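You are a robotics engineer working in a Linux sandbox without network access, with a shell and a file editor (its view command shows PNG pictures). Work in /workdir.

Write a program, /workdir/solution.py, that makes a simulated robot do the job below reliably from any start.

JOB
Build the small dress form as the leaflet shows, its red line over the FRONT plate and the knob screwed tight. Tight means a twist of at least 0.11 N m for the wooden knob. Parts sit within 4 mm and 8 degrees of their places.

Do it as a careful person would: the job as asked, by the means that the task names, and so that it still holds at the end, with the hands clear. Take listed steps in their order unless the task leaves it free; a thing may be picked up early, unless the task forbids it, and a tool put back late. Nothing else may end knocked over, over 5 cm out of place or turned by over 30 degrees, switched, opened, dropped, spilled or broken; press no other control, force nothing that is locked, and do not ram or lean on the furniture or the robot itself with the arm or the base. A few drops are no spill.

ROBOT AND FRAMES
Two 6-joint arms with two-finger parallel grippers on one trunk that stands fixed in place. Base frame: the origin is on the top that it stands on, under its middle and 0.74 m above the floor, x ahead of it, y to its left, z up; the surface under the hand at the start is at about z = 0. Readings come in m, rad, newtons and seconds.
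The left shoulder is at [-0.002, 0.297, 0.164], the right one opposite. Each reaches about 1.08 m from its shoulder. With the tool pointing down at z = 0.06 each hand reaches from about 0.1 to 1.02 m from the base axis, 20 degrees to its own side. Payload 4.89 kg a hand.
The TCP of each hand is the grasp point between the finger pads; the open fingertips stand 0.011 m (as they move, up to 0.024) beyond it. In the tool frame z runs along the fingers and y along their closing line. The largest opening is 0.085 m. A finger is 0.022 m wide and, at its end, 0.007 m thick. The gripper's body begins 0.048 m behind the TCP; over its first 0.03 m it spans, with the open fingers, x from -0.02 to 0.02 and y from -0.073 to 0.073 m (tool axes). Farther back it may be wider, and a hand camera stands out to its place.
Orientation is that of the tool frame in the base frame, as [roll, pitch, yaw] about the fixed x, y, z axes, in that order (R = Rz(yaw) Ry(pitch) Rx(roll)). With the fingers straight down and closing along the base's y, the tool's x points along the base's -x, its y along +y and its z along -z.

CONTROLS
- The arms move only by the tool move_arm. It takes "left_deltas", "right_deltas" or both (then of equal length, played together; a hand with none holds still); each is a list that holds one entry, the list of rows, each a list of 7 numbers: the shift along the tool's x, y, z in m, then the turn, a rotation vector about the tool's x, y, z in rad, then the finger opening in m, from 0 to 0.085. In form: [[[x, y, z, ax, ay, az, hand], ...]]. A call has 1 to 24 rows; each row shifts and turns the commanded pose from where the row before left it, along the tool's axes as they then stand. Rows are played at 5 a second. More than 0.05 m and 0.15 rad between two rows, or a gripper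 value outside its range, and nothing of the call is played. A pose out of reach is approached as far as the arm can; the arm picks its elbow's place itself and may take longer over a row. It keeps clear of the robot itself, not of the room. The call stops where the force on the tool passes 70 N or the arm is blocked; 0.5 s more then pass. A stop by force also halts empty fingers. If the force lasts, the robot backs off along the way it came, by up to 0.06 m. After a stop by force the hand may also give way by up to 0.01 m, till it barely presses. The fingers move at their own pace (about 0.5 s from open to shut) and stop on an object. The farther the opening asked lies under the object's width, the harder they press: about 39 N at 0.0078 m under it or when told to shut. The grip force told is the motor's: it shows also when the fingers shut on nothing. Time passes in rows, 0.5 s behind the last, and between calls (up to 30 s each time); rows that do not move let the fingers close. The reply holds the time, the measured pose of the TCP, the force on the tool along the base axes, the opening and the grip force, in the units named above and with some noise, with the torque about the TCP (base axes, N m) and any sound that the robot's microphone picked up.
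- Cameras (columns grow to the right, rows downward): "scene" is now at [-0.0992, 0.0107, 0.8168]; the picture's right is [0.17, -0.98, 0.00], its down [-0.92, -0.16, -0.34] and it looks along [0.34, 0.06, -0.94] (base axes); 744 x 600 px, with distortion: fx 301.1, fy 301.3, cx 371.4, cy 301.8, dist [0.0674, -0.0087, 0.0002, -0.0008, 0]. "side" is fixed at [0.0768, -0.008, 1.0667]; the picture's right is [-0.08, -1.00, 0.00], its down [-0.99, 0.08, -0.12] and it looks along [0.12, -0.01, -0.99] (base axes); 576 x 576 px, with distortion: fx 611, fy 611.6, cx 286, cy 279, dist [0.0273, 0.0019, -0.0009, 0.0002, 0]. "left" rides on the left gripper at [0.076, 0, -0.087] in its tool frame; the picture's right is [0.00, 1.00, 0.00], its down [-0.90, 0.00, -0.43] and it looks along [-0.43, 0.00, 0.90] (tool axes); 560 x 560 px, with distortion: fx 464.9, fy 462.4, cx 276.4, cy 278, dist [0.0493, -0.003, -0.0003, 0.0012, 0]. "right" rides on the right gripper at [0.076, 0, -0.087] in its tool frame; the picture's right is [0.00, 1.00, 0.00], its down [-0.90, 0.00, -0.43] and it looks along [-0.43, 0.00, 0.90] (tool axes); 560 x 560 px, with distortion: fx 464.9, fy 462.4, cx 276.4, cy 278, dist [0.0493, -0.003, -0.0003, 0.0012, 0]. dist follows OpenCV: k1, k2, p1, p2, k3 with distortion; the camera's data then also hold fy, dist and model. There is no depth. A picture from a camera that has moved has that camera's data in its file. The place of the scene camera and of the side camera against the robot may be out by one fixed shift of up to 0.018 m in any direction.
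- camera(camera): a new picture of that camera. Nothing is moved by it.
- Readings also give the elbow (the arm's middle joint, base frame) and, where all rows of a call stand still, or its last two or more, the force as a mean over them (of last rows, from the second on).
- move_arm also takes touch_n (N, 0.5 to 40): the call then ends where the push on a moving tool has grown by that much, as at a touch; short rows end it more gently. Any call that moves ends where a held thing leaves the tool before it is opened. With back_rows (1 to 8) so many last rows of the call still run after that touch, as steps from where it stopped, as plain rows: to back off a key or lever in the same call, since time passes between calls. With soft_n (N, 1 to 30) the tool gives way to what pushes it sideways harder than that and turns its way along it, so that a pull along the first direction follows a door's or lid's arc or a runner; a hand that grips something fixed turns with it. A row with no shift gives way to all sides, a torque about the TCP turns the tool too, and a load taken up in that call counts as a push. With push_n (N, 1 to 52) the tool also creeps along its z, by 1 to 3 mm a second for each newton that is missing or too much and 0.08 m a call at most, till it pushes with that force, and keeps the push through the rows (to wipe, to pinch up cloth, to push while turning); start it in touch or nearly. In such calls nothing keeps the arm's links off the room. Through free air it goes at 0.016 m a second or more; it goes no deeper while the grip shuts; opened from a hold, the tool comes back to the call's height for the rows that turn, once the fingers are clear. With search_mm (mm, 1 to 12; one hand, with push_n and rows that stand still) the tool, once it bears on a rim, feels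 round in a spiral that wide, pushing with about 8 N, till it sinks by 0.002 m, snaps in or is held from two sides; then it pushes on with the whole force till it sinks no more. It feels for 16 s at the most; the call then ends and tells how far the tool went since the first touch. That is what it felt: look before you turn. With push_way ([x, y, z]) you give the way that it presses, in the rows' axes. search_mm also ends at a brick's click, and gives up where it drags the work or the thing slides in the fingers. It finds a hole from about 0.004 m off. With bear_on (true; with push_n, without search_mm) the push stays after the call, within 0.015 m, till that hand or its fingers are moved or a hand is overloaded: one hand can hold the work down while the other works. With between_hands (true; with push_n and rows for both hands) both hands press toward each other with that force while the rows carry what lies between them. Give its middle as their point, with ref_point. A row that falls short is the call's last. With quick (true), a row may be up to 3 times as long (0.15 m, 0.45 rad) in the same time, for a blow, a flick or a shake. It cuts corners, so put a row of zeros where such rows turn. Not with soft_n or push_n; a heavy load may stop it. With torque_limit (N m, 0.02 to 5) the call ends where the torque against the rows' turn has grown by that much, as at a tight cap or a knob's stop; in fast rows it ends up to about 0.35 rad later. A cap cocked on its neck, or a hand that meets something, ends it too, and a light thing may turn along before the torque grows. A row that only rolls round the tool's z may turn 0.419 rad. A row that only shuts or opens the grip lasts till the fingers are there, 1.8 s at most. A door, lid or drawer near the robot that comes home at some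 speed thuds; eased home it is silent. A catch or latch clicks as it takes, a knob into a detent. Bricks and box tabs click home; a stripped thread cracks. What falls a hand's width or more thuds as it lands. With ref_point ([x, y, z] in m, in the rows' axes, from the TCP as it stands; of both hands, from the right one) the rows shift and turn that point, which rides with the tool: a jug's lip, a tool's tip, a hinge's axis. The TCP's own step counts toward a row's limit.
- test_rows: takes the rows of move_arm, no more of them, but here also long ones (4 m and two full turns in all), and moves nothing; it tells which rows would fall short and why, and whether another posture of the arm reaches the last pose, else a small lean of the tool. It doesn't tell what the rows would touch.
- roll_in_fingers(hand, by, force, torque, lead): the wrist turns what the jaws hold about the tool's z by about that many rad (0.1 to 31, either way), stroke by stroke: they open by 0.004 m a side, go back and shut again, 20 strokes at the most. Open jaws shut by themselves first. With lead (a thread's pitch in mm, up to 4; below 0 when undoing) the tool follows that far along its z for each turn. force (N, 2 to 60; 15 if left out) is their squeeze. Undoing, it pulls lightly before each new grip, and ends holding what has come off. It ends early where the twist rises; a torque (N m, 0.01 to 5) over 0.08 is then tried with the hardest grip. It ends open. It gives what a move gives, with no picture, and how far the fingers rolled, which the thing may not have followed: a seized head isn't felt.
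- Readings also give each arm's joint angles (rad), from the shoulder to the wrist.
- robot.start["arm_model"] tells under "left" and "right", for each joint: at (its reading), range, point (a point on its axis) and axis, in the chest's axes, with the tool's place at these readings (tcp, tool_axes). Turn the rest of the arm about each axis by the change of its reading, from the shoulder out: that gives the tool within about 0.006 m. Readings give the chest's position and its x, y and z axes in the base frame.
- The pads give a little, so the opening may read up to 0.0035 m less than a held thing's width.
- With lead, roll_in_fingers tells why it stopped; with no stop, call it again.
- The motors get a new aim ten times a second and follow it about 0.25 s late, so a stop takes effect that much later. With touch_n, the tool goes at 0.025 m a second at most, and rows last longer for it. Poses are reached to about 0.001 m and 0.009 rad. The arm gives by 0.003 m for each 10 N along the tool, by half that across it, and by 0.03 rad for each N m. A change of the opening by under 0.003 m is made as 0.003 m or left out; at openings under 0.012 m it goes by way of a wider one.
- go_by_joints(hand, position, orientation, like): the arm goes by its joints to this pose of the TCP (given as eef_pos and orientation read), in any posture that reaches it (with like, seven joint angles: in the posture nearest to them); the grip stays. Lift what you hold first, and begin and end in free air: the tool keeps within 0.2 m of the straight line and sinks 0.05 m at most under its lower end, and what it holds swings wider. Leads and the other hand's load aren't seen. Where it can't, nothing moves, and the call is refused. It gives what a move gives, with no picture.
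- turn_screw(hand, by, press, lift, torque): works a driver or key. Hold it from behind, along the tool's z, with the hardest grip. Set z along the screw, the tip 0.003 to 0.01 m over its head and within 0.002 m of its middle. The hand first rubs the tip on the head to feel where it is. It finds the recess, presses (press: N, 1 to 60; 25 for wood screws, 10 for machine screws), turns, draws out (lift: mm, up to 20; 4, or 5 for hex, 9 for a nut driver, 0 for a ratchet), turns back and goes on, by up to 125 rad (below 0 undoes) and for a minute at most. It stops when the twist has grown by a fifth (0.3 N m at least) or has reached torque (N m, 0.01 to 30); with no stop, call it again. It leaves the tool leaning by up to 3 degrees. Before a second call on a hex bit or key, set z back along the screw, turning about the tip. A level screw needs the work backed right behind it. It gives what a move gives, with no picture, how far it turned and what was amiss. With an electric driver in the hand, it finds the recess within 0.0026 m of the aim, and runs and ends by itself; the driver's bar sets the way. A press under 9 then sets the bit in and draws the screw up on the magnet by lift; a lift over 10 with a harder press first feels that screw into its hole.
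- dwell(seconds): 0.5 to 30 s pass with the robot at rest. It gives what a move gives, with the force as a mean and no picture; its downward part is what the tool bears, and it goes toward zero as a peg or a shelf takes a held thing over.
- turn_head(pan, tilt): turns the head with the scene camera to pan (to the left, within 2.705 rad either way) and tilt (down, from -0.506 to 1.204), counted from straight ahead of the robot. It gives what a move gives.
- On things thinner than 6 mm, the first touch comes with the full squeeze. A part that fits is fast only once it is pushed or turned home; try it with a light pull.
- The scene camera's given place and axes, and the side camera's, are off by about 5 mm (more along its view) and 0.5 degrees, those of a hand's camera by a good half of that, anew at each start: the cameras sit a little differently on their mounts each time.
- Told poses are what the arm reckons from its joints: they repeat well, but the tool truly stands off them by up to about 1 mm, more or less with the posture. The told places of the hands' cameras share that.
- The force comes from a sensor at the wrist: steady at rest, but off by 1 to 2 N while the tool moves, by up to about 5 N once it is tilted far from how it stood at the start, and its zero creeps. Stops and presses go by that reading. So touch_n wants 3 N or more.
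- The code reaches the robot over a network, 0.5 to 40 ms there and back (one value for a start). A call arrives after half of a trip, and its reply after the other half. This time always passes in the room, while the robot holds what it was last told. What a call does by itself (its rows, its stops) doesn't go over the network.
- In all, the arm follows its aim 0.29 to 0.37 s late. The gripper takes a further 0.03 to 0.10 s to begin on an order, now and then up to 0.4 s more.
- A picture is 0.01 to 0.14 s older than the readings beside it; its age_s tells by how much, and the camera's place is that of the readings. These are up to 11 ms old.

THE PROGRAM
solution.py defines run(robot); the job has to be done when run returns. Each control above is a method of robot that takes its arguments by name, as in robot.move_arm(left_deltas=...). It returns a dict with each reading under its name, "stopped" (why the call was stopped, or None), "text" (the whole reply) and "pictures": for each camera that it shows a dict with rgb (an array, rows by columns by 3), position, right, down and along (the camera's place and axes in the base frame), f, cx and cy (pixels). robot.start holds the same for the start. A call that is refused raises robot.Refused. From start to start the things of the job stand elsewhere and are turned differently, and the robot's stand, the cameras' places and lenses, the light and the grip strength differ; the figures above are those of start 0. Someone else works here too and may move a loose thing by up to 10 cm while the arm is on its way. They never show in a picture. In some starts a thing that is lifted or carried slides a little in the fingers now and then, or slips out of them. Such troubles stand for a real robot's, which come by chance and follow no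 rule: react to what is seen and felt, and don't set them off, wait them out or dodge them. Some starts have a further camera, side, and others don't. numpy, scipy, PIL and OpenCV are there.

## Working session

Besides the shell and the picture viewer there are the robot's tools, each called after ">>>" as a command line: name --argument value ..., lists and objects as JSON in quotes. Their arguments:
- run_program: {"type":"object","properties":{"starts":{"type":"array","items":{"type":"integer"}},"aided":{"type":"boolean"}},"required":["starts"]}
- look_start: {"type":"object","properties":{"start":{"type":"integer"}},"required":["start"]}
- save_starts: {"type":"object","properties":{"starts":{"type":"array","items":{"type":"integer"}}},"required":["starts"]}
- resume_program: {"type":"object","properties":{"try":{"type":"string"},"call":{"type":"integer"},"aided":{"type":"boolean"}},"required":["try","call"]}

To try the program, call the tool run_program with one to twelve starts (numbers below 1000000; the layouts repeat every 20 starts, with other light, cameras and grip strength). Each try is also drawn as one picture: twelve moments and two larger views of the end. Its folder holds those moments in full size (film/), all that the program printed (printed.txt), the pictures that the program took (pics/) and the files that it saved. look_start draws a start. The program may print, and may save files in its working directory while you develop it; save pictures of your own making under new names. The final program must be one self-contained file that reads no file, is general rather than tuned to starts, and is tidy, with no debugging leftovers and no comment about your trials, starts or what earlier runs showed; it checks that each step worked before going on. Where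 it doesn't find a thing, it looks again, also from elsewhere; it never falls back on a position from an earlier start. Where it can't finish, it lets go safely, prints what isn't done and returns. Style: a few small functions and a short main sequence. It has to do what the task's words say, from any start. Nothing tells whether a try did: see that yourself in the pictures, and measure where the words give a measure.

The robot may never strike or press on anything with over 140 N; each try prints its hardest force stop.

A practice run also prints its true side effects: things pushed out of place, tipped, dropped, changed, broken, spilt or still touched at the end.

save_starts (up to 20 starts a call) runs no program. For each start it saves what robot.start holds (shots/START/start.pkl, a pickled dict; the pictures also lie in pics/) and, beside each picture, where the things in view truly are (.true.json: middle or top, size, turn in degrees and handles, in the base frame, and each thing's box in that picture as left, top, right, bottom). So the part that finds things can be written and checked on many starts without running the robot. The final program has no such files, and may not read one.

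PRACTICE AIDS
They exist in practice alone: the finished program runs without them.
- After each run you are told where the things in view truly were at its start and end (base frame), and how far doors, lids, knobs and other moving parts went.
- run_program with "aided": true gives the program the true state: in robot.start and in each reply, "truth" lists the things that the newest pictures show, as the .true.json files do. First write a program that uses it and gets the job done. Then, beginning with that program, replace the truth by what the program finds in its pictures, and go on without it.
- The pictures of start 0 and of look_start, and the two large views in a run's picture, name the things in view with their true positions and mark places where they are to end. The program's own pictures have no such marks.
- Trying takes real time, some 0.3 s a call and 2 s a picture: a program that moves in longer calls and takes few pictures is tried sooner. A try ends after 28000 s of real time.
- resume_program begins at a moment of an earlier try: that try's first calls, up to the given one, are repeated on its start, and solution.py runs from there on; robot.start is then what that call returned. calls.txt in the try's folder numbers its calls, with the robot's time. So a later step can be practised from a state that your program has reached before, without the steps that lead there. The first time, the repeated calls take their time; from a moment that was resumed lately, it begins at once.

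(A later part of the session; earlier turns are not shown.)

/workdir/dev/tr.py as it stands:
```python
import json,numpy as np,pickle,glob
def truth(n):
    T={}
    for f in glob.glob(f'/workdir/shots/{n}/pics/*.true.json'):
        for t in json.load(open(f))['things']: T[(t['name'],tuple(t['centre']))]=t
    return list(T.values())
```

```bash
cd /workdir/dev; cat src/d_vision.py src/e_rig.py
```

```text
# ----------------------------------------------------------------------------------------------------------- seeing

class View:
    """A picture, the pose of its camera and the faces that stand in its way, by name."""

    def __init__(self, picture, pose, screens):
        self.picture, self.pose, self.screens = picture, pose, screens
        self.image = picture["rgb"].astype(np.float32)

    def project(self, points):
        lens = self.picture
        x, y, z = np.moveaxis((points - self.pose[:3, 3]) @ self.pose[:3, :3], -1, 0)
        x, y = x / np.maximum(z, 1e-3), y / np.maximum(z, 1e-3)
        k1, k2, p1, p2 = lens["dist"][:4]
        r2 = np.minimum(x * x + y * y, 4)
        k = 1 + k1 * r2 + k2 * r2 * r2
        return np.stack([lens["cx"] + lens["f"] * (x * k + 2 * p1 * x * y + p2 * (r2 + 2 * x * x)),
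                         lens["cy"] + lens["fy"] * (y * k + 2 * p2 * x * y + p1 * (r2 + 2 * y * y))], -1)

    def shows(self, pixels):
        return ((pixels > 4) & (pixels < np.array(self.image.shape[1::-1]) - 5)).all(-1)

    def across(self, points, directions):
        """The pixels of points on edges, and the directions across these edges in the picture."""
        pixels = self.project(points)
        return pixels, unit(self.project(points + 1e-4 * directions) - pixels)[:, ::-1] * [-1, 1]


def finger_faces(gap):
    tip, y = tip_reach(gap) / MM, gap / 2 / MM
    boxes = [(13, 6, tip - 40, tip + 2, y + 4.5), (20, 18, -80, tip - 33, y + 16), (10, 5, tip - 40, tip - 8, y + 12)]
    return np.concatenate([block(*size, y=side * middle).faces for *size, middle in boxes for side in (-1, 1)])


def is_hidden(points, eye, faces):
    rays, corners = points - eye, faces - eye
    normals = np.cross(corners[:, 1] - corners[:, 0], corners[:, 2] - corners[:, 0])
    levels = (normals * corners[:, 0]).sum(1)
    sides = np.cross(corners, np.roll(corners, -1, 1))
    middle = rays.mean(0)
    near = (levels < 0) & (sides @ middle < norm(sides, axis=2) * norm(rays - middle, axis=1).max()).all(1)
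    hit = (rays * (1 - 0.003 / norm(rays, axis=1, keepdims=True))) @ normals[near].T < levels[near]
    for side in range(3):
        hit &= rays @ sides[near, side].T <= 0
    return hit.any(1)


def screens_for(view, name, pose):
    others = [faces for other, faces in view.screens.items() if other != name]
    return np.concatenate([placed(pose, shape_of(name).faces)] + others)


def outline(view, name, pose, spacing=4.0):
    """Points on those edges of a thing that the view should show, and the edges' directions, in the thing's frame."""
    shape, eye = shape_of(name), view.pose[:3, 3]
    to_eye = unit(placed(inv(pose), eye) - shape.edges[:, :2].mean(1))
    facing = (shape.edges[:, 2:] * to_eye[:, None]).sum(2)
    ends = shape.edges[(facing.prod(1) < 0) | (shape.sharp & (facing.max(1) > 0.15)), :2]
    lengths = norm(np.diff(view.project(placed(pose, ends)), axis=1)[:, 0], axis=1)
    run = np.r_[0, np.cumsum(np.minimum(lengths, 1500))]
    index, share = np.divmod(np.interp(np.arange(spacing / 2, run[-1], spacing), run, np.arange(len(run))), 1)
    start, end = ends[index.astype(int)].transpose(1, 0, 2)
    points = start + share[:, None] * (end - start)
    keep = view.shows(view.project(placed(pose, points)))
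    if keep.any():
        keep[keep] = ~is_hidden(placed(pose, points[keep]), eye, screens_for(view, name, pose))
    return points[keep], unit(end - start)[keep]


def nearest_edges(view, pixels, across, reach):
    """How far across each pixel the nearest clear edge lies, and its strength from 0 to 1."""
    steps = np.arange(-reach - 1.5, reach + 1.6, 0.5)
    line = pixels[:, None] + steps[:, None] * across[:, None]
    colours = np.mean([cv2.remap(view.image, np.float32(line + across[:, None, ::-1] * [side, -side]), None,
                                 cv2.INTER_CUBIC, borderMode=cv2.BORDER_REPLICATE) for side in (-1.5, 0, 1.5)], 0)
    change = colours[:, 3:] + colours[:, 2:-1] - colours[:, 1:-2] - colours[:, :-3]
    size, contrast = norm(change, axis=2), norm(change / (colours[:, 2:-1] + colours[:, 1:-2] + 60), axis=2)
    before, here, after, offsets = size[:, :-2], size[:, 1:-1], size[:, 2:], steps[3:-2] - 0.25
    strength = np.minimum(contrast[:, 1:-1] / 0.15, 1) * (here >= before) * (here > after)
    best = np.argmax(strength * np.exp(-0.7 * (offsets / reach) ** 2), 1)
    before, here, after, strength = (a[np.arange(len(best)), best] for a in (before, here, after, strength))
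    return offsets[best] + 0.25 * np.clip((before - after) / (before - 2 * here + after - 1e-6), -1, 1), strength


def match_edges(view, name, pose, reach):
    """Outline points, the pixels of the edges found near them, the directions across and the strengths."""
    points, directions = outline(view, name, pose)
    if len(points) < 8:
        return np.zeros((0, 3)), np.zeros((0, 2)), np.zeros((0, 2)), np.zeros(0)
    pixels, across = view.across(placed(pose, points), directions @ pose[:3, :3].T)
    offsets, strength = nearest_edges(view, pixels, across, reach)
    return points, pixels + offsets[:, None] * across, across, strength


def support(views, name, pose):
    """The share of the thing's outline that lies on edges in the views."""
    strength = np.concatenate([match_edges(view, name, pose, 1.5)[3] for view in views])
    return strength.sum() / (len(strength) + 10)


def fit(views, name, pose, slack, pivot, start=np.zeros(6), reaches=(8, 5, 3, 2, 2), camera_slack=np.zeros(6)):
    """Moves a pose till the thing's outline lies on the edges in the views; gives it and the camera's correction.

    The slack tells how far it is expected to shift along and turn about the axes of the pivot.
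    """
    scale = np.r_[slack, camera_slack]
    freedoms = np.diag(scale)[scale > 0]

    def poses_at(x):
        twists = x @ freedoms
        return pivot @ from_twist(twists[:6]) @ inv(pivot) @ pose, from_twist(twists[6:])

    def as_told(x):
        thing, correction = poses_at(x)
        return [view.pose @ inv(view.pose @ correction) @ thing for view in views]

    def misses(x):
        return np.concatenate([((view.project(placed(thing, points)) - pixels) * across).sum(1)
                               for view, thing, (points, pixels, across, _) in zip(views, as_told(x), matches)])

    x = np.r_[start, np.zeros(6)][scale > 0]
    for reach in reaches:
        matches = [match_edges(view, name, thing, reach) for view, thing in zip(views, as_told(x))]
        trust = np.concatenate([match[3] for match in matches]) ** 2
        trust *= 100 * len(views) / (len(trust) + 100)
        miss, step = misses(x), 0 * x
        slopes = np.array([(misses(x + 0.01 * axis) - miss) / 0.01 for axis in np.eye(len(x))])
        for k in range(8):
            weights = trust / (1 + ((miss + step @ slopes) / (reach * max(0.25, 0.7 ** k))) ** 2)
            step = -np.linalg.solve(slopes * weights @ slopes.T + np.eye(len(x)), slopes * weights @ miss + x)
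        x = x + step
    return poses_at(x)


def edge_maps(view, tolerance):
    """For each of eight directions, how clear an edge lies within so many pixels."""
    image = cv2.GaussianBlur(view.image, (0, 0), 0.8 + tolerance / 6)
    gx, gy = (cv2.Sobel(image, cv2.CV_32F, *order) * (0.8 + tolerance / 6) / (image + 30) for order in ((1, 0), (0, 1)))
    change = [norm(gx * np.cos(k * PI / 8) + gy * np.sin(k * PI / 8), axis=2) for k in range(8)]
    disc = cv2.getStructuringElement(cv2.MORPH_ELLIPSE, (2 * int(tolerance * 0.7) + 1,) * 2)
    maps = [cv2.dilate(np.float32(np.clip((change[k] - 2 * change[k - 4]) / 0.3, 0, 1)), disc) for k in range(8)]
    maps = np.array([cv2.GaussianBlur(edges, (0, 0), tolerance / 2.5) for edges in maps])
    maps[:, [0, -1]] = maps[:, :, [0, -1]] = 0
    return maps - 0.4 * maps.mean(0)


def look_up(maps, directions, pixels):
    column, row = np.moveaxis(np.clip(pixels + 0.5, 0, np.array(maps.shape[:0:-1]) - 1).astype(int), -1, 0)
    return maps[directions, row, column]


def sketch(view, name, pose, count=90):
    """Some points of the outline in the thing's frame, and which of the eight directions runs across each."""
    points, directions = outline(view, name, pose)
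    chosen = np.unique(np.linspace(0, len(points), count, endpoint=False).astype(int))[:len(points)]
    across = view.across(placed(pose, points[chosen]), directions[chosen] @ pose[:3, :3].T)[1]
    return points[chosen], np.round(np.arctan2(across[:, 1], across[:, 0]) / (PI / 8)).astype(int) % 8


def locate(views, name, pose, slack, pivot):
    """The best fit from several likely starts within the slack, and its support."""
    starts = np.random.default_rng(0).normal(size=(3000, 6))
    variants = pivot @ from_twist(starts * slack) @ inv(pivot) @ pose
    scores = -0.005 * (starts ** 2).sum(1)
    for view in views:
        points, directions = sketch(view, name, pose)
        pixels = view.project(placed_in_each(variants, points))
        scores += look_up(edge_maps(view, 3), directions, pixels).sum(1) / (len(points) + 10) / len(views)
    fits = [fit(views, name, pose, slack, pivot, start)[0] for start in [0 * slack, *starts[np.argsort(-scores)[:4]]]]
    return max(((pose, support(views, name, pose)) for pose in fits), key=lambda found: found[1])


def search(views, name, spot, radius, rests, count=12):
    """Rough poses, the best first, for a thing that stands in one of the rests within the radius of a spot."""
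    size = max(norm(placed(rest, surface(name))[:, :2], axis=1).max() for rest in rests)
    top = max(placed(rest, surface(name))[:, 2].max() for rest in rests)
    step = max(size / 20, 0.0025)
    margin, span = int(size / step) + 2, int(radius / step)
    z, y, x = np.mgrid[0:top / step + 2, -span - margin:span + margin + 1, -span - margin:span + margin + 1] * step
    volumes = []
    for view in views:
        maps = edge_maps(view, step * view.picture["f"] / norm(view.pose[:3, 3] - spot))
        volume = look_up(maps, slice(None), view.project(np.stack([x, y, z], -1) + spot))
        volumes.append(np.lib.stride_tricks.sliding_window_view(volume, (2 * span + 1,) * 2, (2, 3)))
    found = []
    for pose in [turn("z", yaw) @ rest for rest in rests for yaw in np.arange(0, 2 * PI, 2 * step / size)]:
        scores, total = 0, 10
        for view, volume in zip(views, volumes):
            points, directions = sketch(View(view.picture, view.pose, {}), name, shift(*spot) @ pose)
            i, j, k = np.round(placed(pose, points) / step).astype(int).T
            scores, total = scores + volume[directions, k, j + margin, i + margin].sum(0), total + len(points)
        j, i = np.unravel_index(np.argmax(scores), np.shape(scores))
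        found.append((scores[j, i] / total, shift(*spot + step * np.array([i - span, j - span, 0])) @ pose))
    return [pose for _, pose in sorted(found, key=lambda item: -item[0])[:count]]


def red_line(views, name, pose):
    """Up to 1 if the views show the red line where this pose has it, down to -1 if they show none there."""
    if name not in ("hip", "waist", "bust"):
        return 0
    middles = shape_of(name).edges[:, :2].mean(1)
    _, y, z = middles[(abs(middles[:, 0]) < 1e-4) & (middles[:, 1] < -0.0135)].T
    heights = np.linspace(0.002, z.max() - 0.002, 20)
    line, votes = placed(pose, np.c_[0 * heights, np.interp(heights, z, y) - 0.0005, heights]), []
    for view in views:
        red, green = view.image[..., 0], view.image[..., 1]
        is_red = cv2.dilate(np.uint8(red - green > 0.3 * (red + green + 20)), np.ones((11, 11)))
        seen = view.shows(view.project(line)) & ~is_hidden(line, view.pose[:3, 3], screens_for(view, name, pose))
        votes += list(2.0 * look_up(is_red[None], 0, view.project(line[seen])) - 1)
    return sum(votes) / (len(votes) + 5)


# ------------------------------------------------------------------------------------- the robot and what it knows

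class Rig:
    """The robot with its working hand, and what is known of the things."""

    def __init__(self, robot):
        self.robot, self.now, self.hand = robot, robot.start, HANDS[0]
        self.openings = dict.fromkeys(HANDS, WIDEST)
        self.corrections = {}   # of the cameras on their mounts
        self.poses = {}         # of the things that stand or lie somewhere
        self.held = {}          # the part in the hand, with its pose in the tool frame
        self.lost = {}          # the last known poses of parts that are not there any more
        self.done = {}          # the parts that are built in, with their poses in the foot's frame
        self.loads = {"leaflet": {}, **{board: on_pegs(board) for board in PEGS}, "foot": self.done}
        self.unseen = []        # the space that has not been looked into
        self.random = np.random.default_rng(0)

    def reading(self, name):
        return np.array(self.now[f"{self.hand}_{name}"])

    @property
    def joints(self):
        return {hand: np.delete(self.now[f"{hand}_joint angles"], 2) for hand in HANDS}

    @property
    def gap(self):
        return float(self.reading("finger_gap"))

    @property
    def tool(self):
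        pose = shift(*self.reading("eef_pos"))
        pose[:3, :3] = Rotation.from_euler("xyz", self.reading("orientation")).as_matrix()
        return pose

    def solids(self, without=()):
        return [(pose @ place, size) for name, pose in self.poses.items() if name not in without
                for place, size in SOLIDS[kind(name)]]

    def place(self, carrier, pose):
        """Notes where the leaflet, a board or the foot is, and with it all that it carries."""
        self.poses.update({carrier: pose, **{name: pose @ place for name, place in self.loads[carrier].items()}})

    def laden(self, carrier):
        return sum((shape_of(name).moved(place) for name, place in self.loads[carrier].items()), shape_of(carrier))

    def remove(self, name):
        """Notes that a part has left its place, and gives the pose that it had."""
        for load in self.loads.values():
            load.pop(name, None)
        return self.poses.pop(name)

    def on_tool(self):
        return np.concatenate([hand_beads(self.gap)] + [part_beads(*held) for held in self.held.items()])

    def play(self, poses, **options):
        """Takes the tool through the poses, five a second; tells why it stopped short, if it did."""
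        rows = [[*to_twist(inv(a) @ b).tolist(), self.openings[self.hand]] for a, b in zip([self.tool] + poses, poses)]
        for first in range(0, len(rows), 24):
            self.now = self.robot.move_arm(**{f"{self.hand}_deltas": [rows[first:first + 24]]}, **options)
            if self.held and ("left the tool" in str(self.now["stopped"]) or self.gap < self.openings[self.hand] + 0.004):
                name, in_tool = self.held.popitem()
                self.lost[name] = self.tool @ in_tool
                raise Mishap("it slipped out of the fingers")
            if self.now["stopped"]:
                return self.now["stopped"]
        return None

    def slide(self, goal, step=0.015):
        """Goes straight to the goal and comes to rest."""
        if self.play(between(self.tool, goal, step) + [goal]):
            raise Mishap("the hand was stopped on its way")

    def feel(self, goal, step=0.001, force=8):
        """Goes straight toward the goal; tells whether a touch ended that."""
        return bool(self.play(between(self.tool, goal, step, 0.02), touch_n=force))

    def set_opening(self, opening):
        opening = float(np.clip(opening, 0, WIDEST))
        if opening != self.openings[self.hand]:
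            self.openings[self.hand] = opening
            self.play([self.tool] * 2)

    def travel(self, goal):
        """Goes to these joint angles by a way that is clear of everything known."""
        start, around = self.joints[self.hand], (self.on_tool(), self.solids() + self.unseen, self.joints)
        at_ends = clearance(self.hand, [start, goal], *around)

        def is_free(joints):
            near_ends = at_ends - 0.002 + 0.05 * abs(joints[:, None] - [start, goal]).max(2)
            return (clearance(self.hand, joints, *around) > np.minimum(near_ends.min(1), 0.018)).all()

        way = find_way(is_free, start, goal) if at_ends[1] > 0 else None
        log("travel", self.hand, goal, at_ends, way and len(way))
        if way is None:
            raise Mishap("there is no free way for the arm")
        joints = np.concatenate([joint_line(a, b, 0.004) for a, b in zip(way, way[1:])])
        tools = link_poses(self.hand, joints)[-1]
        turns = Rotation.from_matrix(tools[:-1, :3, :3].transpose(0, 2, 1) @ tools[1:, :3, :3]).magnitude()
        times = np.max([norm(np.diff(tools[:, :3, 3], axis=0), axis=1) / 0.035, turns / 0.125,
                        abs(np.diff(joints, axis=0)).max(1) / 0.125], 0).cumsum()
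        stopped = self.play(list(tools[1:][np.diff(np.floor(times), prepend=0) > 0]) + [tools[-1]] * 3)
        if stopped or abs(self.joints[self.hand] - goal).max() > 0.08:
            raise Mishap("the arm did not get where it was sent")

    def reach(self, tool):
        self.travel(joints_for(self.hand, tool)[0])

    def has_room(self, tools):
        return clearance(self.hand, joints_for(self.hand, tools), self.on_tool(), self.solids()) > 0.012

    def park(self):
        self.travel(PARKED[self.hand])

    def use(self, hand):
        if hand != self.hand:
            self.park()
            self.hand = hand

    def screens(self):
        things = {**self.poses, **{name: self.tool @ in_tool for name, in_tool in self.held.items()}}
        return {"fingers": placed(self.tool, finger_faces(self.gap)),
                **{name: placed(pose, shape_of(name).faces) for name, pose in things.items()}}

    def snap(self):
        picture = self.robot.camera(camera=self.hand)["pictures"][self.hand]
        pose = shift(*picture["position"])
        pose[:3, :3] = Rotation.from_matrix(np.c_[picture["right"], picture["down"], picture["along"]]).as_matrix()
        return View(picture, pose @ self.corrections.get(self.hand, np.eye(4)), self.screens())

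    def vantage(self, hand, point, distance, slants, taken, without):
        """The cost and the joint angles of the handiest pose from which a hand's camera has the point in sight."""
        headings, slant = (np.radians(a).ravel() for a in np.meshgrid(range(0, 360, 20), slants))
        cameras = pointing(headings, CAMERA_LEAN - slant) @ CAMERA
        cameras[:, :3, 3] = point - distance * cameras[:, :3, 2]
        joints = joints_for(hand, cameras @ inv(CAMERA))
        on_tool = self.on_tool() if self.held else hand_beads(WIDEST)
        room = clearance(hand, joints, on_tool, self.solids() + self.unseen)
        sight = point - cameras[:, None, :3, 2] * np.linspace(0.03, distance, 12)[:, None]
        hidden = gap_to_solids(sight, np.zeros(12), self.solids(without) + MAST, 0.02)
        costs = abs(joints - (self.joints if hand == self.hand else PARKED)[hand]).max(1) + 3 * (hand != self.hand)
        costs += 2 * abs(slant - slant[0]) - 30 * np.minimum(room, 0.04) - 200 * hidden
        for view in taken:
            costs += 10 * np.maximum(cameras[:, :3, 2] @ view.pose[:3, 2] - 0.8, 0) / 0.2
        costs = np.where((room > 0.016) & (hidden > 0), costs, np.inf)
        return costs.min(), joints[costs.argmin()]

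    def look_at(self, point, distance, count=1, slants=(0, 14, -15, 28), hands=HANDS, through=()):
        """Up to so many views of the point from about that far, from different sides; slants in degrees from above."""
        views = []
        for _ in range(count):
            for extra in (0, 0.06, 0.14):
                offers = {hand: self.vantage(hand, point, distance + extra, slants, views, through)
                          for hand in ([self.hand] if self.held else hands)}
                hand = min(offers, key=lambda h: offers[h][0])
                if offers[hand][0] < np.inf:
                    self.use(hand)
                    self.travel(offers[hand][1])
                    self.set_opening(self.openings[hand] if self.held else WIDEST)
                    views.append(self.snap())
                    break
        if not views:
            raise Mishap("there is no room to look")
        return views
```

```bash
cd /workdir/dev; cat src/f_plan.py src/g_find.py
```

```text
# ------------------------------------------------------------------------------------------ choosing how to hold

@dataclass
class Part:
    base: str           # what it goes onto
    seat: float         # its height there, in mm
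    depth: float        # how far it slides to get there
    turns: int          # in how many ways it fits
    lowest: float       # how far down on it the fingers usually come
    headings: tuple     # of the tool in its frame, in degrees: the pads lie on flats
    tilts: tuple        # of the tool, the best first
    holds: tuple        # the heights at which it can be held in any other way


SQUARE, ROUND, SIDEWAYS = (0, 180, 90, 270), tuple(np.arange(16) * 22.5 + 11.25), (0, 180)
BESIDE_POLE = (-36, -31, -45, -22, 65, 55, 0, 15, -12, 30)
PARTS = {
    "pole": Part("foot", 13, 24, 4, 100, SQUARE, (-35, -45), (95, 125, 155)),
    "dish": Part("pole", 24, 222, 4, -1, ROUND, (-37, -45, 0), (8,)),
    "column": Part("pole", 29, 217, 4, 14, ROUND, (-37, -45, 0), (21,)),
    "hip": Part("pole", 71, 175, 1, 5, SIDEWAYS, BESIDE_POLE, (20, 35, 50)),
    "waist": Part("pole", 121, 125, 1, 7, SIDEWAYS, BESIDE_POLE, (14,)),
    "bust": Part("pole", 149, 97, 1, 66, SQUARE + ROUND, (0, -12), (12, 26, 75)),
    "neck plate": Part("pole", 225, 21, 4, 2, ROUND, (0, -12), (5,)),
    "knob": Part("pole", 235, 11, 6, 6, ROUND, (0,), (16,)),
    "arm": Part("bust", 56.3, 17.5, 2, -28, (165, 195, 15, 345), (0, 15, -15, 30, -30), (-20, -50, -75)),
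}
ASIDE = {-31: -7, -22: -9, 55: 8}       # by tilt: how far beside the bore the fingers hold, to clear the pole
STANDING = ("dish", "column", "hip", "waist", "bust", "neck plate", "knob")
BACK, LIFT, HOVER, PLAY = 0.05, 0.045, 0.06, 0.016


def usual_holds(name):
    """Where the pads are, in the part's frame, to take it upright from above, and what each way costs."""
    part = PARTS[name]
    for rank, tilt in enumerate(part.tilts):
        for heading in part.headings:
            height = part.lowest + 11 * abs(np.sin(np.radians(tilt))) + 9 * np.cos(np.radians(tilt))
            hook_side = np.cos(np.radians(heading)) if name == "arm" else 0
            aside = ASIDE.get(tilt, 0) + 3 * hook_side
            pads = turn("z", np.radians(heading)) @ shift(aside * MM, 0, height * MM) @ pointing(0, np.radians(tilt))
            yield pads, rank + 3 * (hook_side > 0) + 3 * (name == "bust" and heading in ROUND)


def other_holds(name):
    """Ways to hold the part from any side, with the pads more or less far over it."""
    part = PARTS[name]
    for heading in {"arm": range(15, 360, 30), "hip": SQUARE, "waist": SQUARE, "bust": SQUARE}.get(name, part.headings):
        for tilt in range(-180, 180, 15):
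            for height in part.holds:
                for short in (0, 5, 9, 14):
                    pads = shift(z=height * MM) @ pointing(*np.radians([heading, tilt])) @ shift(z=-short * MM)
                    yield pads, 20 + short


def span_between(points, pads, margin=0.0):
    """How far the points reach toward the one and the other pad."""
    x, y, z = placed(inv(pads), points).T
    inside = y[(abs(x) < 0.011 + margin) & (z > -0.028 - margin) & (z < 0.009 + margin)]
    return np.array([inside.min(initial=1), inside.max(initial=-1)])


@cache
def grips(name):
    """The poses of the tool in the part's frame by which it can be held, the widths and the costs."""
    points, rows = surface(name), []
    tree = cKDTree(points)
    for pads, cost in [*usual_holds(name), *other_holds(name)]:
        span = span_between(points, pads)
        width = round(span[1] - span[0], 3)
        if 0.008 < width < WIDEST - 0.006:
            tool = pads @ shift(0, span.mean(), 0.009 - tip_reach(width))
            taper = np.diff(span_between(points, pads, 0.002) - span_between(points, pads, -0.003))[0]
            hand = hand_beads(width + 0.002)
            if cost < 20 or taper < 0.005 and (tree.query(placed(tool, hand[:, :3]))[0] > hand[:, 3] - 0.001).all():
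                rows.append((tool, width, cost + 1000 * taper * (cost >= 20)))
    return [np.array(column) for column in zip(*rows)]


def room_for(rig, hand, name, tools, widths, rise):
    """For each tool pose the room that the arm has in coming there from behind and in rising from it."""
    tools = np.array(tools)
    stations = [tools @ shift(z=-BACK), tools] + [shift(z=z) @ tools for z in np.linspace(0, rise, 4)[1:]]
    joints = joints_for(hand, np.stack(stations, 1)).reshape(len(tools), -1, 6)
    solids, room = rig.solids(without=[name]), np.zeros(len(tools))
    for i in np.nonzero(abs(np.diff(joints, axis=1)).max((1, 2)) < 0.7)[0]:
        on_tool = np.r_[hand_beads(min(widths[i] + PLAY, WIDEST), 0.008), hand_beads(widths[i], 0.008)]
        gaps = clearance(hand, joints[i], on_tool, solids)
        room[i] = (gaps.min() > 0.0095) * np.minimum(gaps, 0.03).mean()
    return room


def rise_from(rig, name, pose):
    """How far a part has to be lifted from this pose to be free."""
    part = PARTS[kind(name)]
    on_base = any(norm((rig.poses[part.base] @ seat - pose)[:2, 3]) < 0.012 for seat in seats(rig, name))
    return part.depth * MM + HOVER if on_base else LIFT


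def merits(rig, name, pose, among):
    """By hand and grip, how well the part can be taken from this pose or brought to it; zero where it can't."""
    tools, widths, costs = grips(kind(name))
    tools, table = pose @ tools, np.zeros((len(HANDS), len(tools)))
    handy = (tools[:, 2, 2] < 0.1) & (abs(tools[:, 2, 1]) < 0.6)
    for row, hand, chosen in zip(table, HANDS, (among + table > 0) & handy):
        if chosen.any():
            row[chosen] = room_for(rig, hand, name, tools[chosen], widths[chosen], rise_from(rig, name, pose))
    return table * 0.95 ** costs


def seats(rig, name):
    """The poses, in the frame of its base, in which the part may end."""
    part = PARTS[kind(name)]
    poses = turn("z", np.arange(part.turns) * 2 * PI / part.turns) @ shift(z=part.seat * MM)
    if kind(name) == "arm":
        taken = [seat[0, 3] for other, seat in rig.done.items() if kind(other) == "arm"]
        return [pose for pose in poses @ shift(x=58.4 * MM) if all(pose[0, 3] * x < 0 for x in taken)]
    return list(poses)


def free_places(rig, name, rests):
    """Poses, in no order, in which the part could rest on the bare table."""
    for k, (x, y, yaw) in enumerate(rig.random.uniform([0.12, -0.42, 0], [0.45, 0.42, 2 * PI], (1200, 3))):
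        pose = shift(x, y) @ turn("z", yaw) @ rests[k % len(rests)]
        part = part_beads(name, pose)
        if gap_to_solids(part[None, :, :3], part[:, 3], rig.solids(without=[name]) + MAST)[0] > 0.02:
            yield pose


def stopovers(rig, name, taking, rests, putting=None):
    """Some free places to which the part can be brought, and from which it gets on, with the merits of the grips."""
    offers = []
    for place in free_places(rig, name, rests):
        onward = 1 if putting is None else (merits(rig, name, place, putting) * putting).max()
        there = merits(rig, name, place, taking * onward)
        if there.any():
            offers.append((taking * there * onward, place, False))
        if len(offers) == 10:
            break
    return offers


def options(rig, name):
    """Lists of offers, the most direct first: merits by hand and grip, where to go, and whether that is the seat."""
    part, pose, usual = PARTS[kind(name)], rig.poses[name], grips(kind(name))[2] < 20

    def putting(among):
        return [(merits(rig, name, rig.poses[part.base] @ seat, among), seat) for seat in seats(rig, name)]

    usual_putting = putting(usual)
    for among in (usual, ~usual):
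        taking = merits(rig, name, pose, among)
        if among is usual or name not in STANDING:
            yield [(taking * table, seat, True) for table, seat in (usual_putting if among is usual else putting(taking))]
        if name in STANDING and taking.any():
            yield stopovers(rig, name, taking, [np.eye(4)], np.max([table for table, _ in usual_putting], 0))
    if taking.any():
        yield stopovers(rig, name, taking, on_its_side(name))


def plan(rig, name, whim):
    """The hand, the number of the grip, where to go and whether that is the seat; whim varies the choice."""
    for offers in options(rig, name):
        table = np.array([offer[0] * [[1 + 0.1 * (hand == rig.hand)] for hand in HANDS] for offer in offers])
        log("plan", name, len(offers), (table > 0).sum())
        if table.any():
            table *= 1 + whim * rig.random.random(table.shape)
            offer, hand, grip = np.unravel_index(np.argmax(table), table.shape)
            return HANDS[hand], grip, *offers[offer][1:]
    raise Mishap("no grip suits")


# ---------------------------------------------------------------------------------------------- finding the things

SEEN = 0.55                 # the least support of a thing that is really there
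UPRIGHT = np.array([4 * MM, 4 * MM, 0, 0, 0, 0.04])
ON_TABLE = np.array([4 * MM, 4 * MM, 0.5 * MM, 0.004, 0.004, 0.04])
LOOSE = np.array([4 * MM, 4 * MM, 4 * MM, 0.15, 0.15, 0.15])
SPINNING = np.array([0.5 * MM, 0.5 * MM, 0.5 * MM, 0.005, 0.005, 0.25])
IN_HAND = np.array([2.5 * MM, 1 * MM, 2.5 * MM, 0.01, 0.06, 0.015])
WOBBLE = np.array([1.5 * MM, 1.5 * MM, 0.6 * MM, 0.015, 0.015, 0.025])
SEATED = np.array([3 * MM, 3 * MM, 3 * MM, 0.02, 0.02, 0.04])
OVERVIEW = [np.array([0.25, y, 0]) for y in (-0.25, 0, 0.25)]
REGIONS = [np.array([x, y, 0]) for x in (0.15, 0.4) for y in (0, 0.28, -0.28)]
SPOTS = [np.array([x, y, 0]) for x in (0.08, 0.26, 0.44, 0.6) for y in np.arange(-0.45, 0.46, 0.18)]


def relocate(rig, views, name, slack, least=SEEN):
    """Corrects the known pose of a thing from the views; tells whether it is there."""
    pose, score = locate(views, name, rig.poses[name], slack, shift(*middle(name, rig.poses[name])))
    log("relocate", name, to_twist(inv(rig.poses[name]) @ pose) * 1000, score)
    if score > least:
        rig.poses[name] = pose
    return score > least


def best_of(views, name, poses, slack):
    """The one of these rough poses that fits best, corrected, and its score."""
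    fits = [fit(views, name, pose, slack, shift(*middle(name, pose)), reaches=(14, 9, 6, 4, 2.5, 2))[0] for pose in poses]
    scores = [support(views, name, pose) + 0.15 * red_line(views, name, pose) for pose in fits]
    return fits[np.argmax(scores)], max(scores)


def inspect(rig, name):
    """Looks closely at a part that is known only roughly; tells whether it is there."""
    views = rig.look_at(middle(name, rig.poses[name]), 0.18, 3, (28, 14, 42, -25), through=[name])
    centre = shift(*middle(name, np.eye(4)))
    turned_over = [rig.poses[name] @ centre @ turn("z", spin) @ turn("x", flip) @ inv(centre)
                   for spin in (0, PI) for flip in (0, PI)]
    fits = [locate(views, name, pose, LOOSE, shift(*middle(name, pose)))[0] for pose in turned_over]
    fits = [locate(views, name, pose, SPINNING, pose)[0] for pose in fits]
    rig.poses[name], score = best_of(views, name, fits, LOOSE)
    log("inspect", name, to_twist(rig.poses[name]) * 1000, score)
    return score > SEEN + 0.05


def is_vacant(rig, name, pose):
    part = part_beads(name, pose)
    return gap_to_solids(part[None, :, :3], 0 * part[:, 3], rig.solids(without=[name]) + MAST)[0] > -0.002


def hunt(rig, name):
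    """Searches the table for a lost part, from where it was last known outward."""
    last = middle(name, rig.lost[name]) * [1, 1, 0]
    rests = [lying(name, tilt, roll) for tilt in range(0, 360, 30) for roll in (0, 90)]
    for spot in [last] + sorted(SPOTS, key=lambda other: norm(other - last)):
        try:
            views = rig.look_at(spot + 0.03 * UP, 0.3, 2, (14, 0, -15, 28), through=rig.poses)
        except Mishap:
            continue
        poses = [pose for pose in search(views, name, spot + 0.004 * UP, 0.11, rests, 40) if is_vacant(rig, name, pose)]
        pose, score = best_of(views, name, poses[:16], LOOSE) if poses else (None, 0)
        log("hunt", name, spot, len(poses), score, pose if pose is None else to_twist(pose) * 1000)
        if score > SEEN - 0.1:
            rig.poses[name] = pose
            if inspect(rig, name):
                del rig.lost[name]
                return
            del rig.poses[name]
    raise Mishap("it is nowhere to be seen")


def is_there(rig, name):
    """Looks at a thing where it is thought to be, and if need be again from other sides."""
    if rig.poses[name][2, 2] < 0.99:
        return inspect(rig, name)
    point = middle(name, rig.poses[name])
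    return (relocate(rig, rig.look_at(point, 0.18, through=[name]), name, ON_TABLE)
            or relocate(rig, rig.look_at(point, 0.2, 2, (28, 14, 42), through=[name]), name, ON_TABLE))


def seek(rig, views, carrier, least):
    """Finds the leaflet, a board or the foot in views from above; tells whether it is there."""
    views = [View(view.picture, view.pose, {"fingers": view.screens["fingers"]}) for view in views]
    shape, found = rig.laden(carrier), []
    for spot in REGIONS:
        poses = search(views, shape, spot, 0.15, [np.eye(4)], 4)
        found.append(best_of(views, shape, poses, 3 * UPRIGHT))
        if found[-1][1] > 0.78:
            break
    pose, score = max(found, key=lambda item: item[1])
    log("seek", carrier, to_twist(pose) * 1000, np.array([item[1] for item in found]))
    if score > least:
        rig.place(carrier, pose)
    return score > least


def calibrate(rig, hand):
    """Finds how the hand's camera sits on its mount, from views of the foot from several sides."""
    foot = rig.poses["foot"]
    views = rig.look_at(placed(foot, 0.03 * UP), 0.16, 4, (28, 0, 14, -15, 40), [hand], ["foot"])
    rig.poses["foot"], rig.corrections[hand] = fit(views, "foot", foot, UPRIGHT, foot, reaches=(20, 14, 10, 7, 5, 3, 2),
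                                                   camera_slack=[3 * MM] * 3 + [0.006] * 3)
    log("calibrate", hand, len(views), to_twist(rig.corrections[hand]) * 1000, to_twist(rig.poses["foot"]) * 1000)


def look_over(rig, carrier):
    """Looks more closely at a board or the foot, and searches for the parts that are missing on it."""
    shape, pose = rig.laden(carrier), rig.poses[carrier]
    views = rig.look_at(middle(carrier, pose), 0.3, 2, (14, 0, 28, -15), through=rig.poses)
    bare = [View(view.picture, view.pose, {"fingers": view.screens["fingers"]}) for view in views]
    fits = [locate(bare, shape, pose @ turn("z", k * PI / 2), UPRIGHT, pose) for k in range(4 if carrier == "foot" else 1)]
    log("look over", carrier, np.array([f[1] for f in fits]), to_twist(inv(pose) @ fits[0][0]) * 1000)
    rig.place(carrier, max(fits, key=lambda item: item[1])[0])
    for name in PEGS.get(carrier, ()):
        if name in rig.loads[carrier] and not (relocate(rig, views, name, ON_TABLE / 3, 0.65) or is_there(rig, name)):
            rig.lost[name] = rig.remove(name)
            hunt(rig, name)


def survey(rig):
    """Finds everything on the table, and looks closely at what is new or has been moved."""
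    views, missing, before = [], list(rig.loads), dict(rig.poses)
    for slants, least in (((0, 14, -15), SEEN + 0.1), ((28, 14), SEEN)):
        views += [view for spot in OVERVIEW for view in rig.look_at(spot, 0.52, 1, slants, through=rig.poses)]
        missing = [carrier for carrier in missing if not seek(rig, views, carrier, least)]
        if not missing:
            break
    else:
        raise Mishap(f"the {missing[0]} is nowhere to be seen")
    rig.unseen = []
    for hand in sorted(set(HANDS) - set(rig.corrections), key=lambda hand: hand != rig.hand):
        calibrate(rig, hand)
    for carrier in ("foot", *PEGS):
        if carrier in before and norm(to_twist(inv(before[carrier]) @ rig.poses[carrier]) / UPRIGHT.clip(MM)) < 1.5:
            rig.poses.update({name: before[name] for name in (carrier, *rig.loads[carrier])})
        else:
            look_over(rig, carrier)


def find(rig, name):
    """Makes sure where a part is, even if it has fallen or been moved."""
    if name in rig.poses and not is_there(rig, name):
        survey(rig)
        if not is_there(rig, name):
            rig.lost[name] = rig.remove(name)
    if name in rig.lost:
        hunt(rig, name)


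def clear_the_view(rig):
    """Raises each hand over everything on the table, draws it out from under the shelf and parks it."""
    rig.unseen = UNSEEN
    for rig.hand in sorted(HANDS, key=lambda hand: rig.now[f"{hand}_eef_pos"][0]):
        for x in (0.58, 0.33):
            rig.slide(shift(min(x - rig.tool[0, 3], 0), 0, max(0.295 - rig.tool[2, 3], 0)) @ rig.tool, 0.02)
        rig.park()


def nominal(rig, name):
    """Where the foot or a built-in part is if the pole stands straight."""
    return rig.poses["foot"] @ rig.done.get(name, np.eye(4))


def locate_base(rig, views, name):
    """Corrects the pose of what a part goes onto, and of all that is built with it."""
    slack = ON_TABLE / 2 if name == "foot" else WOBBLE
    pose, score = locate(views, name, nominal(rig, name), slack, rig.poses["foot"] @ shift(z=0.025))
    log("base", name, to_twist(inv(nominal(rig, name)) @ pose) * 1000, score)
    if score < SEEN:
        raise Mishap(f"the {name} is not where it was")
    change = pose @ inv(rig.poses[name])
    for other in {name, *rig.done}:
        rig.poses[other] = change @ rig.poses[other]


def locate_in_hand(rig, view, name):
    pose, score = locate([view], name, rig.tool @ rig.held[name], IN_HAND, rig.tool @ shift(z=0.012))
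    if score < SEEN + 0.15:
        pose, score = locate([view], name, pose, 3 * IN_HAND, rig.tool @ shift(z=0.012))
    if kind(name) == "arm":
        pose, score = locate([view], name, pose, SPINNING / 2, pose)
    log("in hand", name, to_twist(inv(rig.tool @ rig.held[name]) @ pose) * 1000, score)
    if score > SEEN - 0.1:
        rig.held[name] = inv(rig.tool) @ pose
        view.screens[name] = placed(pose, shape_of(name).faces)


def is_seated(rig, name, pose):
    """Looks from two sides whether the part sits in this pose, and notes where it is."""
    rig.poses[name] = pose
    rig.lost.pop(name, None)
    views = rig.look_at(middle(name, pose), 0.18, 2, (42, 28, 55), through=[name, "pole"])
    if not relocate(rig, views, name, SEATED):
        return False
    miss = to_twist(inv(pose) @ rig.poses[name])
    log("seated", name, miss * 1000, red_line(views, name, rig.poses[name]))
    if red_line(views, name, rig.poses[name]) < -0.5:
        rig.poses[name] = rig.poses[name] @ turn("z", PI)
        return False
    return norm(miss[:2]) < 0.01 and abs(miss[2]) < 0.003 and norm(miss[3:5]) < 0.1
```

```bash
cd /workdir/dev; cat src/h_job.py; cat rv.py; cat tplan.py; cat sub.py
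```

```text
# ---------------------------------------------------------------------------------------------------------- the job

STEPS = ("pole", "dish", "column", "hip", "waist", "bust", "neck plate", "knob", "first arm", "second arm")
NUDGES = [(0, 0), (0, 0), (1.2, 0), (-1.2, 0), (0, 1.2), (0, -1.2), (2.5, 0), (-2.5, 0)]
TWISTS = np.radians([0, 5, -5, 10, -10, 15, -15])
TIGHT = 0.15


def withdraw(rig):
    """Opens the fingers a little and backs away."""
    rig.held.clear()
    rig.set_opening(rig.gap + PLAY)
    rig.feel(rig.tool @ shift(z=-BACK), 0.005, 10)


def take(rig, name, hand, grip):
    in_part, width = (column[grip] for column in grips(kind(name))[:2])
    log("take", name, hand, to_twist(in_part) * 1000, width)
    rig.use(hand)
    rig.set_opening(width + PLAY)
    rig.reach(rig.poses[name] @ in_part @ shift(z=-BACK))
    if not relocate(rig, [rig.snap()], name, ON_TABLE / 2):
        raise Mishap("it is not where it was")
    rig.feel(rig.poses[name] @ in_part, 0.004, 5)
    if (inv(rig.tool) @ rig.poses[name] @ in_part)[2, 3] > 0.004:
        rig.feel(rig.tool @ shift(z=-BACK), 0.005, 10)
        raise Mishap("the fingers met something")
    unloaded = rig.reading("force")[2]
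    rig.set_opening(width - 0.012)
    log("gap", rig.gap, rig.reading("grasp_force"), rig.reading("force"))
    if abs(rig.gap - width) > 0.005:
        withdraw(rig)
        raise Mishap("the fingers missed it")
    gripped, pose = rig.tool, rig.remove(name)
    rig.held[name] = inv(gripped) @ pose
    if kind(name) == "arm" and pose[2, 2] > 0.99:
        rig.slide(pose @ inv(HANGING) @ inv(rig.held[name]))
    if rig.feel(shift(z=rise_from(rig, name, pose)) @ rig.tool, 0.004, 15) or unloaded - rig.reading("force")[2] > 4:
        rig.feel(gripped, 0.002, 15)
        rig.poses[name] = pose
        withdraw(rig)
        raise Mishap("it did not come free")
    log("lifted", rig.gap, unloaded - rig.reading("force")[2])


def set_down(rig, name, place):
    rig.reach(shift(z=LIFT) @ place @ inv(rig.held[name]))
    locate_in_hand(rig, rig.snap(), name)
    rig.feel(shift(z=0.008) @ place @ inv(rig.held[name]), 0.004)
    touched = rig.feel(shift(z=-0.008) @ place @ inv(rig.held[name]), force=5)
    log("set down", touched, to_twist(inv(place) @ rig.tool @ rig.held[name]) * 1000)
    rig.poses[name] = shift(z=place[2, 3] - (rig.tool @ rig.held[name])[2, 3]) @ rig.tool @ rig.held[name]
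    withdraw(rig)


def tool_over(rig, name, seat, height, x=0.0, y=0.0, twist=0.0):
    """The pose of the tool that holds the part so high over its seat, nudged and twisted."""
    base = rig.poses[PARTS[kind(name)].base]
    return base @ seat @ shift(x * MM, y * MM, height) @ turn("z", twist) @ inv(rig.held[name])


def height_over(rig, name, seat):
    return (inv(rig.poses[PARTS[kind(name)].base] @ seat) @ rig.tool @ rig.held[name])[2, 3]


def aim(rig, name, seat):
    """Brings the part over its seat, looking at both on the way, first from where the one can't hide the other."""
    part = PARTS[kind(name)]
    above = tool_over(rig, name, seat, part.depth * MM + HOVER)
    level = unit(np.cross(UP, above[:3, 1]))
    aside = shift(*np.array([0.06 * level, 0.05 * above[:3, 1], -0.05 * above[:3, 1], 0 * level]).T) @ above
    rig.reach(aside[np.argmax(rig.has_room(aside) + 0.5 * np.eye(4)[3])])
    views = [rig.snap()]
    locate_in_hand(rig, views[0], name)
    locate_base(rig, views, part.base)
    rig.reach(tool_over(rig, name, seat, part.depth * MM + 0.035))
    rig.feel(tool_over(rig, name, seat, part.depth * MM + 0.012), 0.005)
    views.append(rig.snap())
    locate_in_hand(rig, views[1], name)
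    locate_base(rig, views, part.base)


def start_onto(rig, name, seat, nudge):
    """Feels whether the part goes onto its base; where it only catches part of the way, tries small twists."""
    depth = PARTS[kind(name)].depth * MM
    for twist in TWISTS:
        rig.feel(tool_over(rig, name, seat, min(height_over(rig, name, seat), depth) + 0.004, *nudge, twist), 0.003)
        touched = rig.feel(tool_over(rig, name, seat, max(depth - 0.018, 0.003), *nudge, twist))
        height = height_over(rig, name, seat)
        log("try", nudge, twist, touched, height * 1000, rig.reading("force"))
        if not touched or height < (depth - 0.0015 if name == "knob" else 0.004):
            rig.held[name] = rig.held[name] @ turn("z", -twist)
            return True
        if height > depth - 0.004:
            break
    rig.feel(tool_over(rig, name, seat, depth + 0.012, *nudge, twist), 0.003, 15)
    return False


def screw_tight(rig):
    rig.held.clear()
    for _ in range(5):
        rig.now = rig.robot.roll_in_fingers(hand=rig.hand, by=20, force=30, torque=TIGHT, lead=1.25)
        log("rolled", rig.now.get("fingers rolled"), rig.now["stopped"], rig.tool[:3, 3] * 1000)
        if "torque asked for" in str(rig.now["stopped"]):
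            return True
    return False


def put_on(rig, name, seat):
    """Puts the held part into its seat and lets go."""
    for k, nudge in enumerate(NUDGES):
        if k % 3 < 2:
            aim(rig, name, seat)
        if start_onto(rig, name, seat, nudge):
            break
    else:
        raise Mishap("it would not go on")
    if name == "knob":
        is_fast = screw_tight(rig)
    else:
        rig.feel(tool_over(rig, name, seat, 0.004), 0.004, 12)
        is_fast = rig.feel(tool_over(rig, name, seat, -0.006))
        log("seat", is_fast, height_over(rig, name, seat) * 1000, rig.reading("force"))
    rig.poses[name] = settled(name, rig.poses[PARTS[kind(name)].base] @ seat)
    withdraw(rig)
    if not is_fast and name == "knob":
        raise Mishap("it would not screw tight")
    return seat


def put_aside(rig, name):
    """Lays the held part on a free place of the table."""
    rests = [np.eye(4)] * 24 * (name in STANDING) + on_its_side(name)
    for place in free_places(rig, name, rests):
        tool = place @ inv(rig.held[name])
        if room_for(rig, rig.hand, name, [tool], [rig.gap], LIFT)[0]:
            return set_down(rig, name, place)
    raise Mishap("there is no room to put it down")


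def bring(rig, name, failures):
    """Takes the part a stage on; gives the seat if it has come there."""
    if rig.held:
        for seat in seats(rig, name) if failures % 2 else ():
            pose = rig.poses[PARTS[kind(name)].base] @ seat
            if room_for(rig, rig.hand, name, [pose @ inv(rig.held[name])], [rig.gap], rise_from(rig, name, pose))[0]:
                return put_on(rig, name, seat)
        put_aside(rig, name)
    find(rig, name)
    hand, grip, end, is_seat = plan(rig, name, whim=min(failures, 1))
    take(rig, name, hand, grip)
    return put_on(rig, name, end) if is_seat else set_down(rig, name, end)


def confirm(rig, name, seat):
    """Looks whether the part sits in its seat, and if so counts it as built in."""
    base = PARTS[kind(name)].base
    place = rig.done.get(base, np.eye(4)) @ settled(name, seat)
    if not is_seated(rig, name, rig.poses["foot"] @ place):
        raise Mishap("it does not sit in its place")
    rig.done[name] = shift(*place[:3, 3]) if name == "pole" else place
    rig.poses[name] = nominal(rig, name)


def build_in(rig, name):
    """Brings one part into its place, by as many tries as it takes, within reason."""
    failures, trouble = 0, "it can't be turned the right way up"
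    for _ in range(12):
        try:
            if failures and name not in rig.lost:
                survey(rig)
            seat = bring(rig, name, failures)
            if seat is not None:
                return confirm(rig, name, seat)
        except Mishap as mishap:
            failures, trouble = failures + 1, mishap
            log("MISHAP", mishap)
            if name in rig.lost:
                withdraw(rig)
    raise Mishap(f"the {name}: {trouble}")


def run(robot):
    rig = Rig(robot)
    clear_the_view(rig)
    survey(rig)
    for name in STEPS:
        log("=====", name, rig.now["time"])
        build_in(rig, name)
    rig.park()
# rv.py RUN out cols size n[:name,name][@zoomname] ... : overlays of believed poses on saved views
import sys,glob,pickle
from m import *
from mont import *
def rundir(run):
    r,_,s=str(run).partition('.'); return glob.glob(f'../runs/{int(r):03d}_start{s or "*"}')[0]
def load(run,n):
    d=pickle.load(open(rundir(run)+'/v%03d.pkl'%int(n),'rb'))
    pic=d['picture']; pic['rgb']=cv2.imdecode(pic['png'],1)
    things={**d['poses'],**{k:d['tool']@v for k,v in d['held'].items()}}
    scr={k:placed(T,SHAPES[kind(k)].faces) for k,T in things.items()}; scr['fingers']=placed(d['tool'],finger_faces(d['gap']))
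    d['things']=things; d['view']=View(pic,d['pose'],scr); return d
def draw(v,things,size=560,centre=None,span=None,gamma=.75,step=3.0):
    if centre is None: c=np.array([280,280.]); w=560
    else: c=v.project(centre); w=v.picture['f']*span/((centre-v.pose[:3,3])@v.pose[:3,2])
    k=size/w; M=np.array([[k,0,size/2-k*c[0]],[0,k,size/2-k*c[1]]])
    im=cv2.warpAffine(v.picture['rgb'],M,(size,size),flags=cv2.INTER_CUBIC); im=(255*(im/255.)**gamma).astype(np.uint8)
    for name,T in things.items():
        p,_=outline(v,name,T,max(step*2/k,1))
        for u in v.project(placed(T,p))@M[:,:2].T+M[:,2]: cv2.circle(im,tuple(map(int,np.round(u))),1,(0,255,255),-1) if size>700 else cv2.circle(im,tuple(map(int,np.round(u))),0,(0,255,255),-1)
    return Image.fromarray(im)
if __name__=='__main__':
    run,cols,size=sys.argv[1],int(sys.argv[2]),int(sys.argv[3]); ims=[]
    for a in sys.argv[4:]:
        a,_,z=a.partition('@'); n,_,names=a.partition(':'); d=load(run,n); th=d['things']
        sel=th if names=='*' else {k:T for k,T in th.items() if any(k.startswith(x) for x in names.split(',') if x)}
        c=s=None
        if z:
            z=z.split(','); k=[k for k in th if k.startswith(z[0])][0]; c=placed(th[k],np.array(list(map(float,z[2:5])) if len(z)>2 else [0,0,0.])*MM); s=float(z[1])*MM
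        ims.append(draw(d['view'],sel,size,c,s))
    mont(ims,'../pics/a.png',cols)
import sys,time,pickle
from m import *
import m
from tr import truth
m.log=lambda *a:None
def setup(n):
    class R: start=pickle.load(open(f'../shots/{n}/start.pkl','rb'))
    rig=Rig(R); P=true_poses(truth(n))
    P['stand board']=P['dish']@shift(-.0347,-.0451,-.014)
    if 'body board' not in P: P['body board']=P['hip']@shift(.052,.0525,-.008)
    rig.poses={k:P[k] for k in('foot','leaflet','stand board','body board')}
    for b in PEGS: rig.poses.update({k:P[b]@T for k,T in on_pegs(b).items()})
    if n%20==0: rig.poses['bust']=P['bust']
    return rig
def solve(rig,name,out):
    try:
      for k in range(4):
        hand,g,seat,final=plan(rig,name,0); rig.hand=hand; G=grips(kind(name)); grip=G[0][g]; T=rig.poses[name]@grip
        out.append('%s %s%d/%d%s'%(name[:4],hand[0],np.degrees(np.arctan2(-T[0,1],T[1,1]))%360,round(np.degrees(np.arctan2(grip[2,0],-grip[2,2]))),'*' if G[2][g]>=20 else ''))
        if final: return seat
        rig.poses[name]=seat; out[-1]+=' >%.2f,%.2f%s'%(*seat[:2,3],'L' if seat[2,2]<.5 else '')
    except Mishap: pass
    out.append(name[:5]+' XXXX'); return seats(rig,name)[0]
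if __name__=='__main__':
  for n in map(int,sys.argv[1:]):
    rig=setup(n); out=[]; t=time.time()
    for name in STEPS:
        seat=solve(rig,name,out); rig.done[name]=shift(*seat[:3,3]) if name=='pole' else rig.done[PARTS[kind(name)].base]@settled(name,seat); rig.poses[name]=nominal(rig,name)
    print(n,'|'.join(out),'%.0fs'%(time.time()-t),flush=True)
def sub(p,*pairs):
    s=open(p).read()
    for a,b in pairs:
        assert s.count(a)==1,(p,a,s.count(a)); s=s.replace(a,b)
    open(p,'w').write(s)
```

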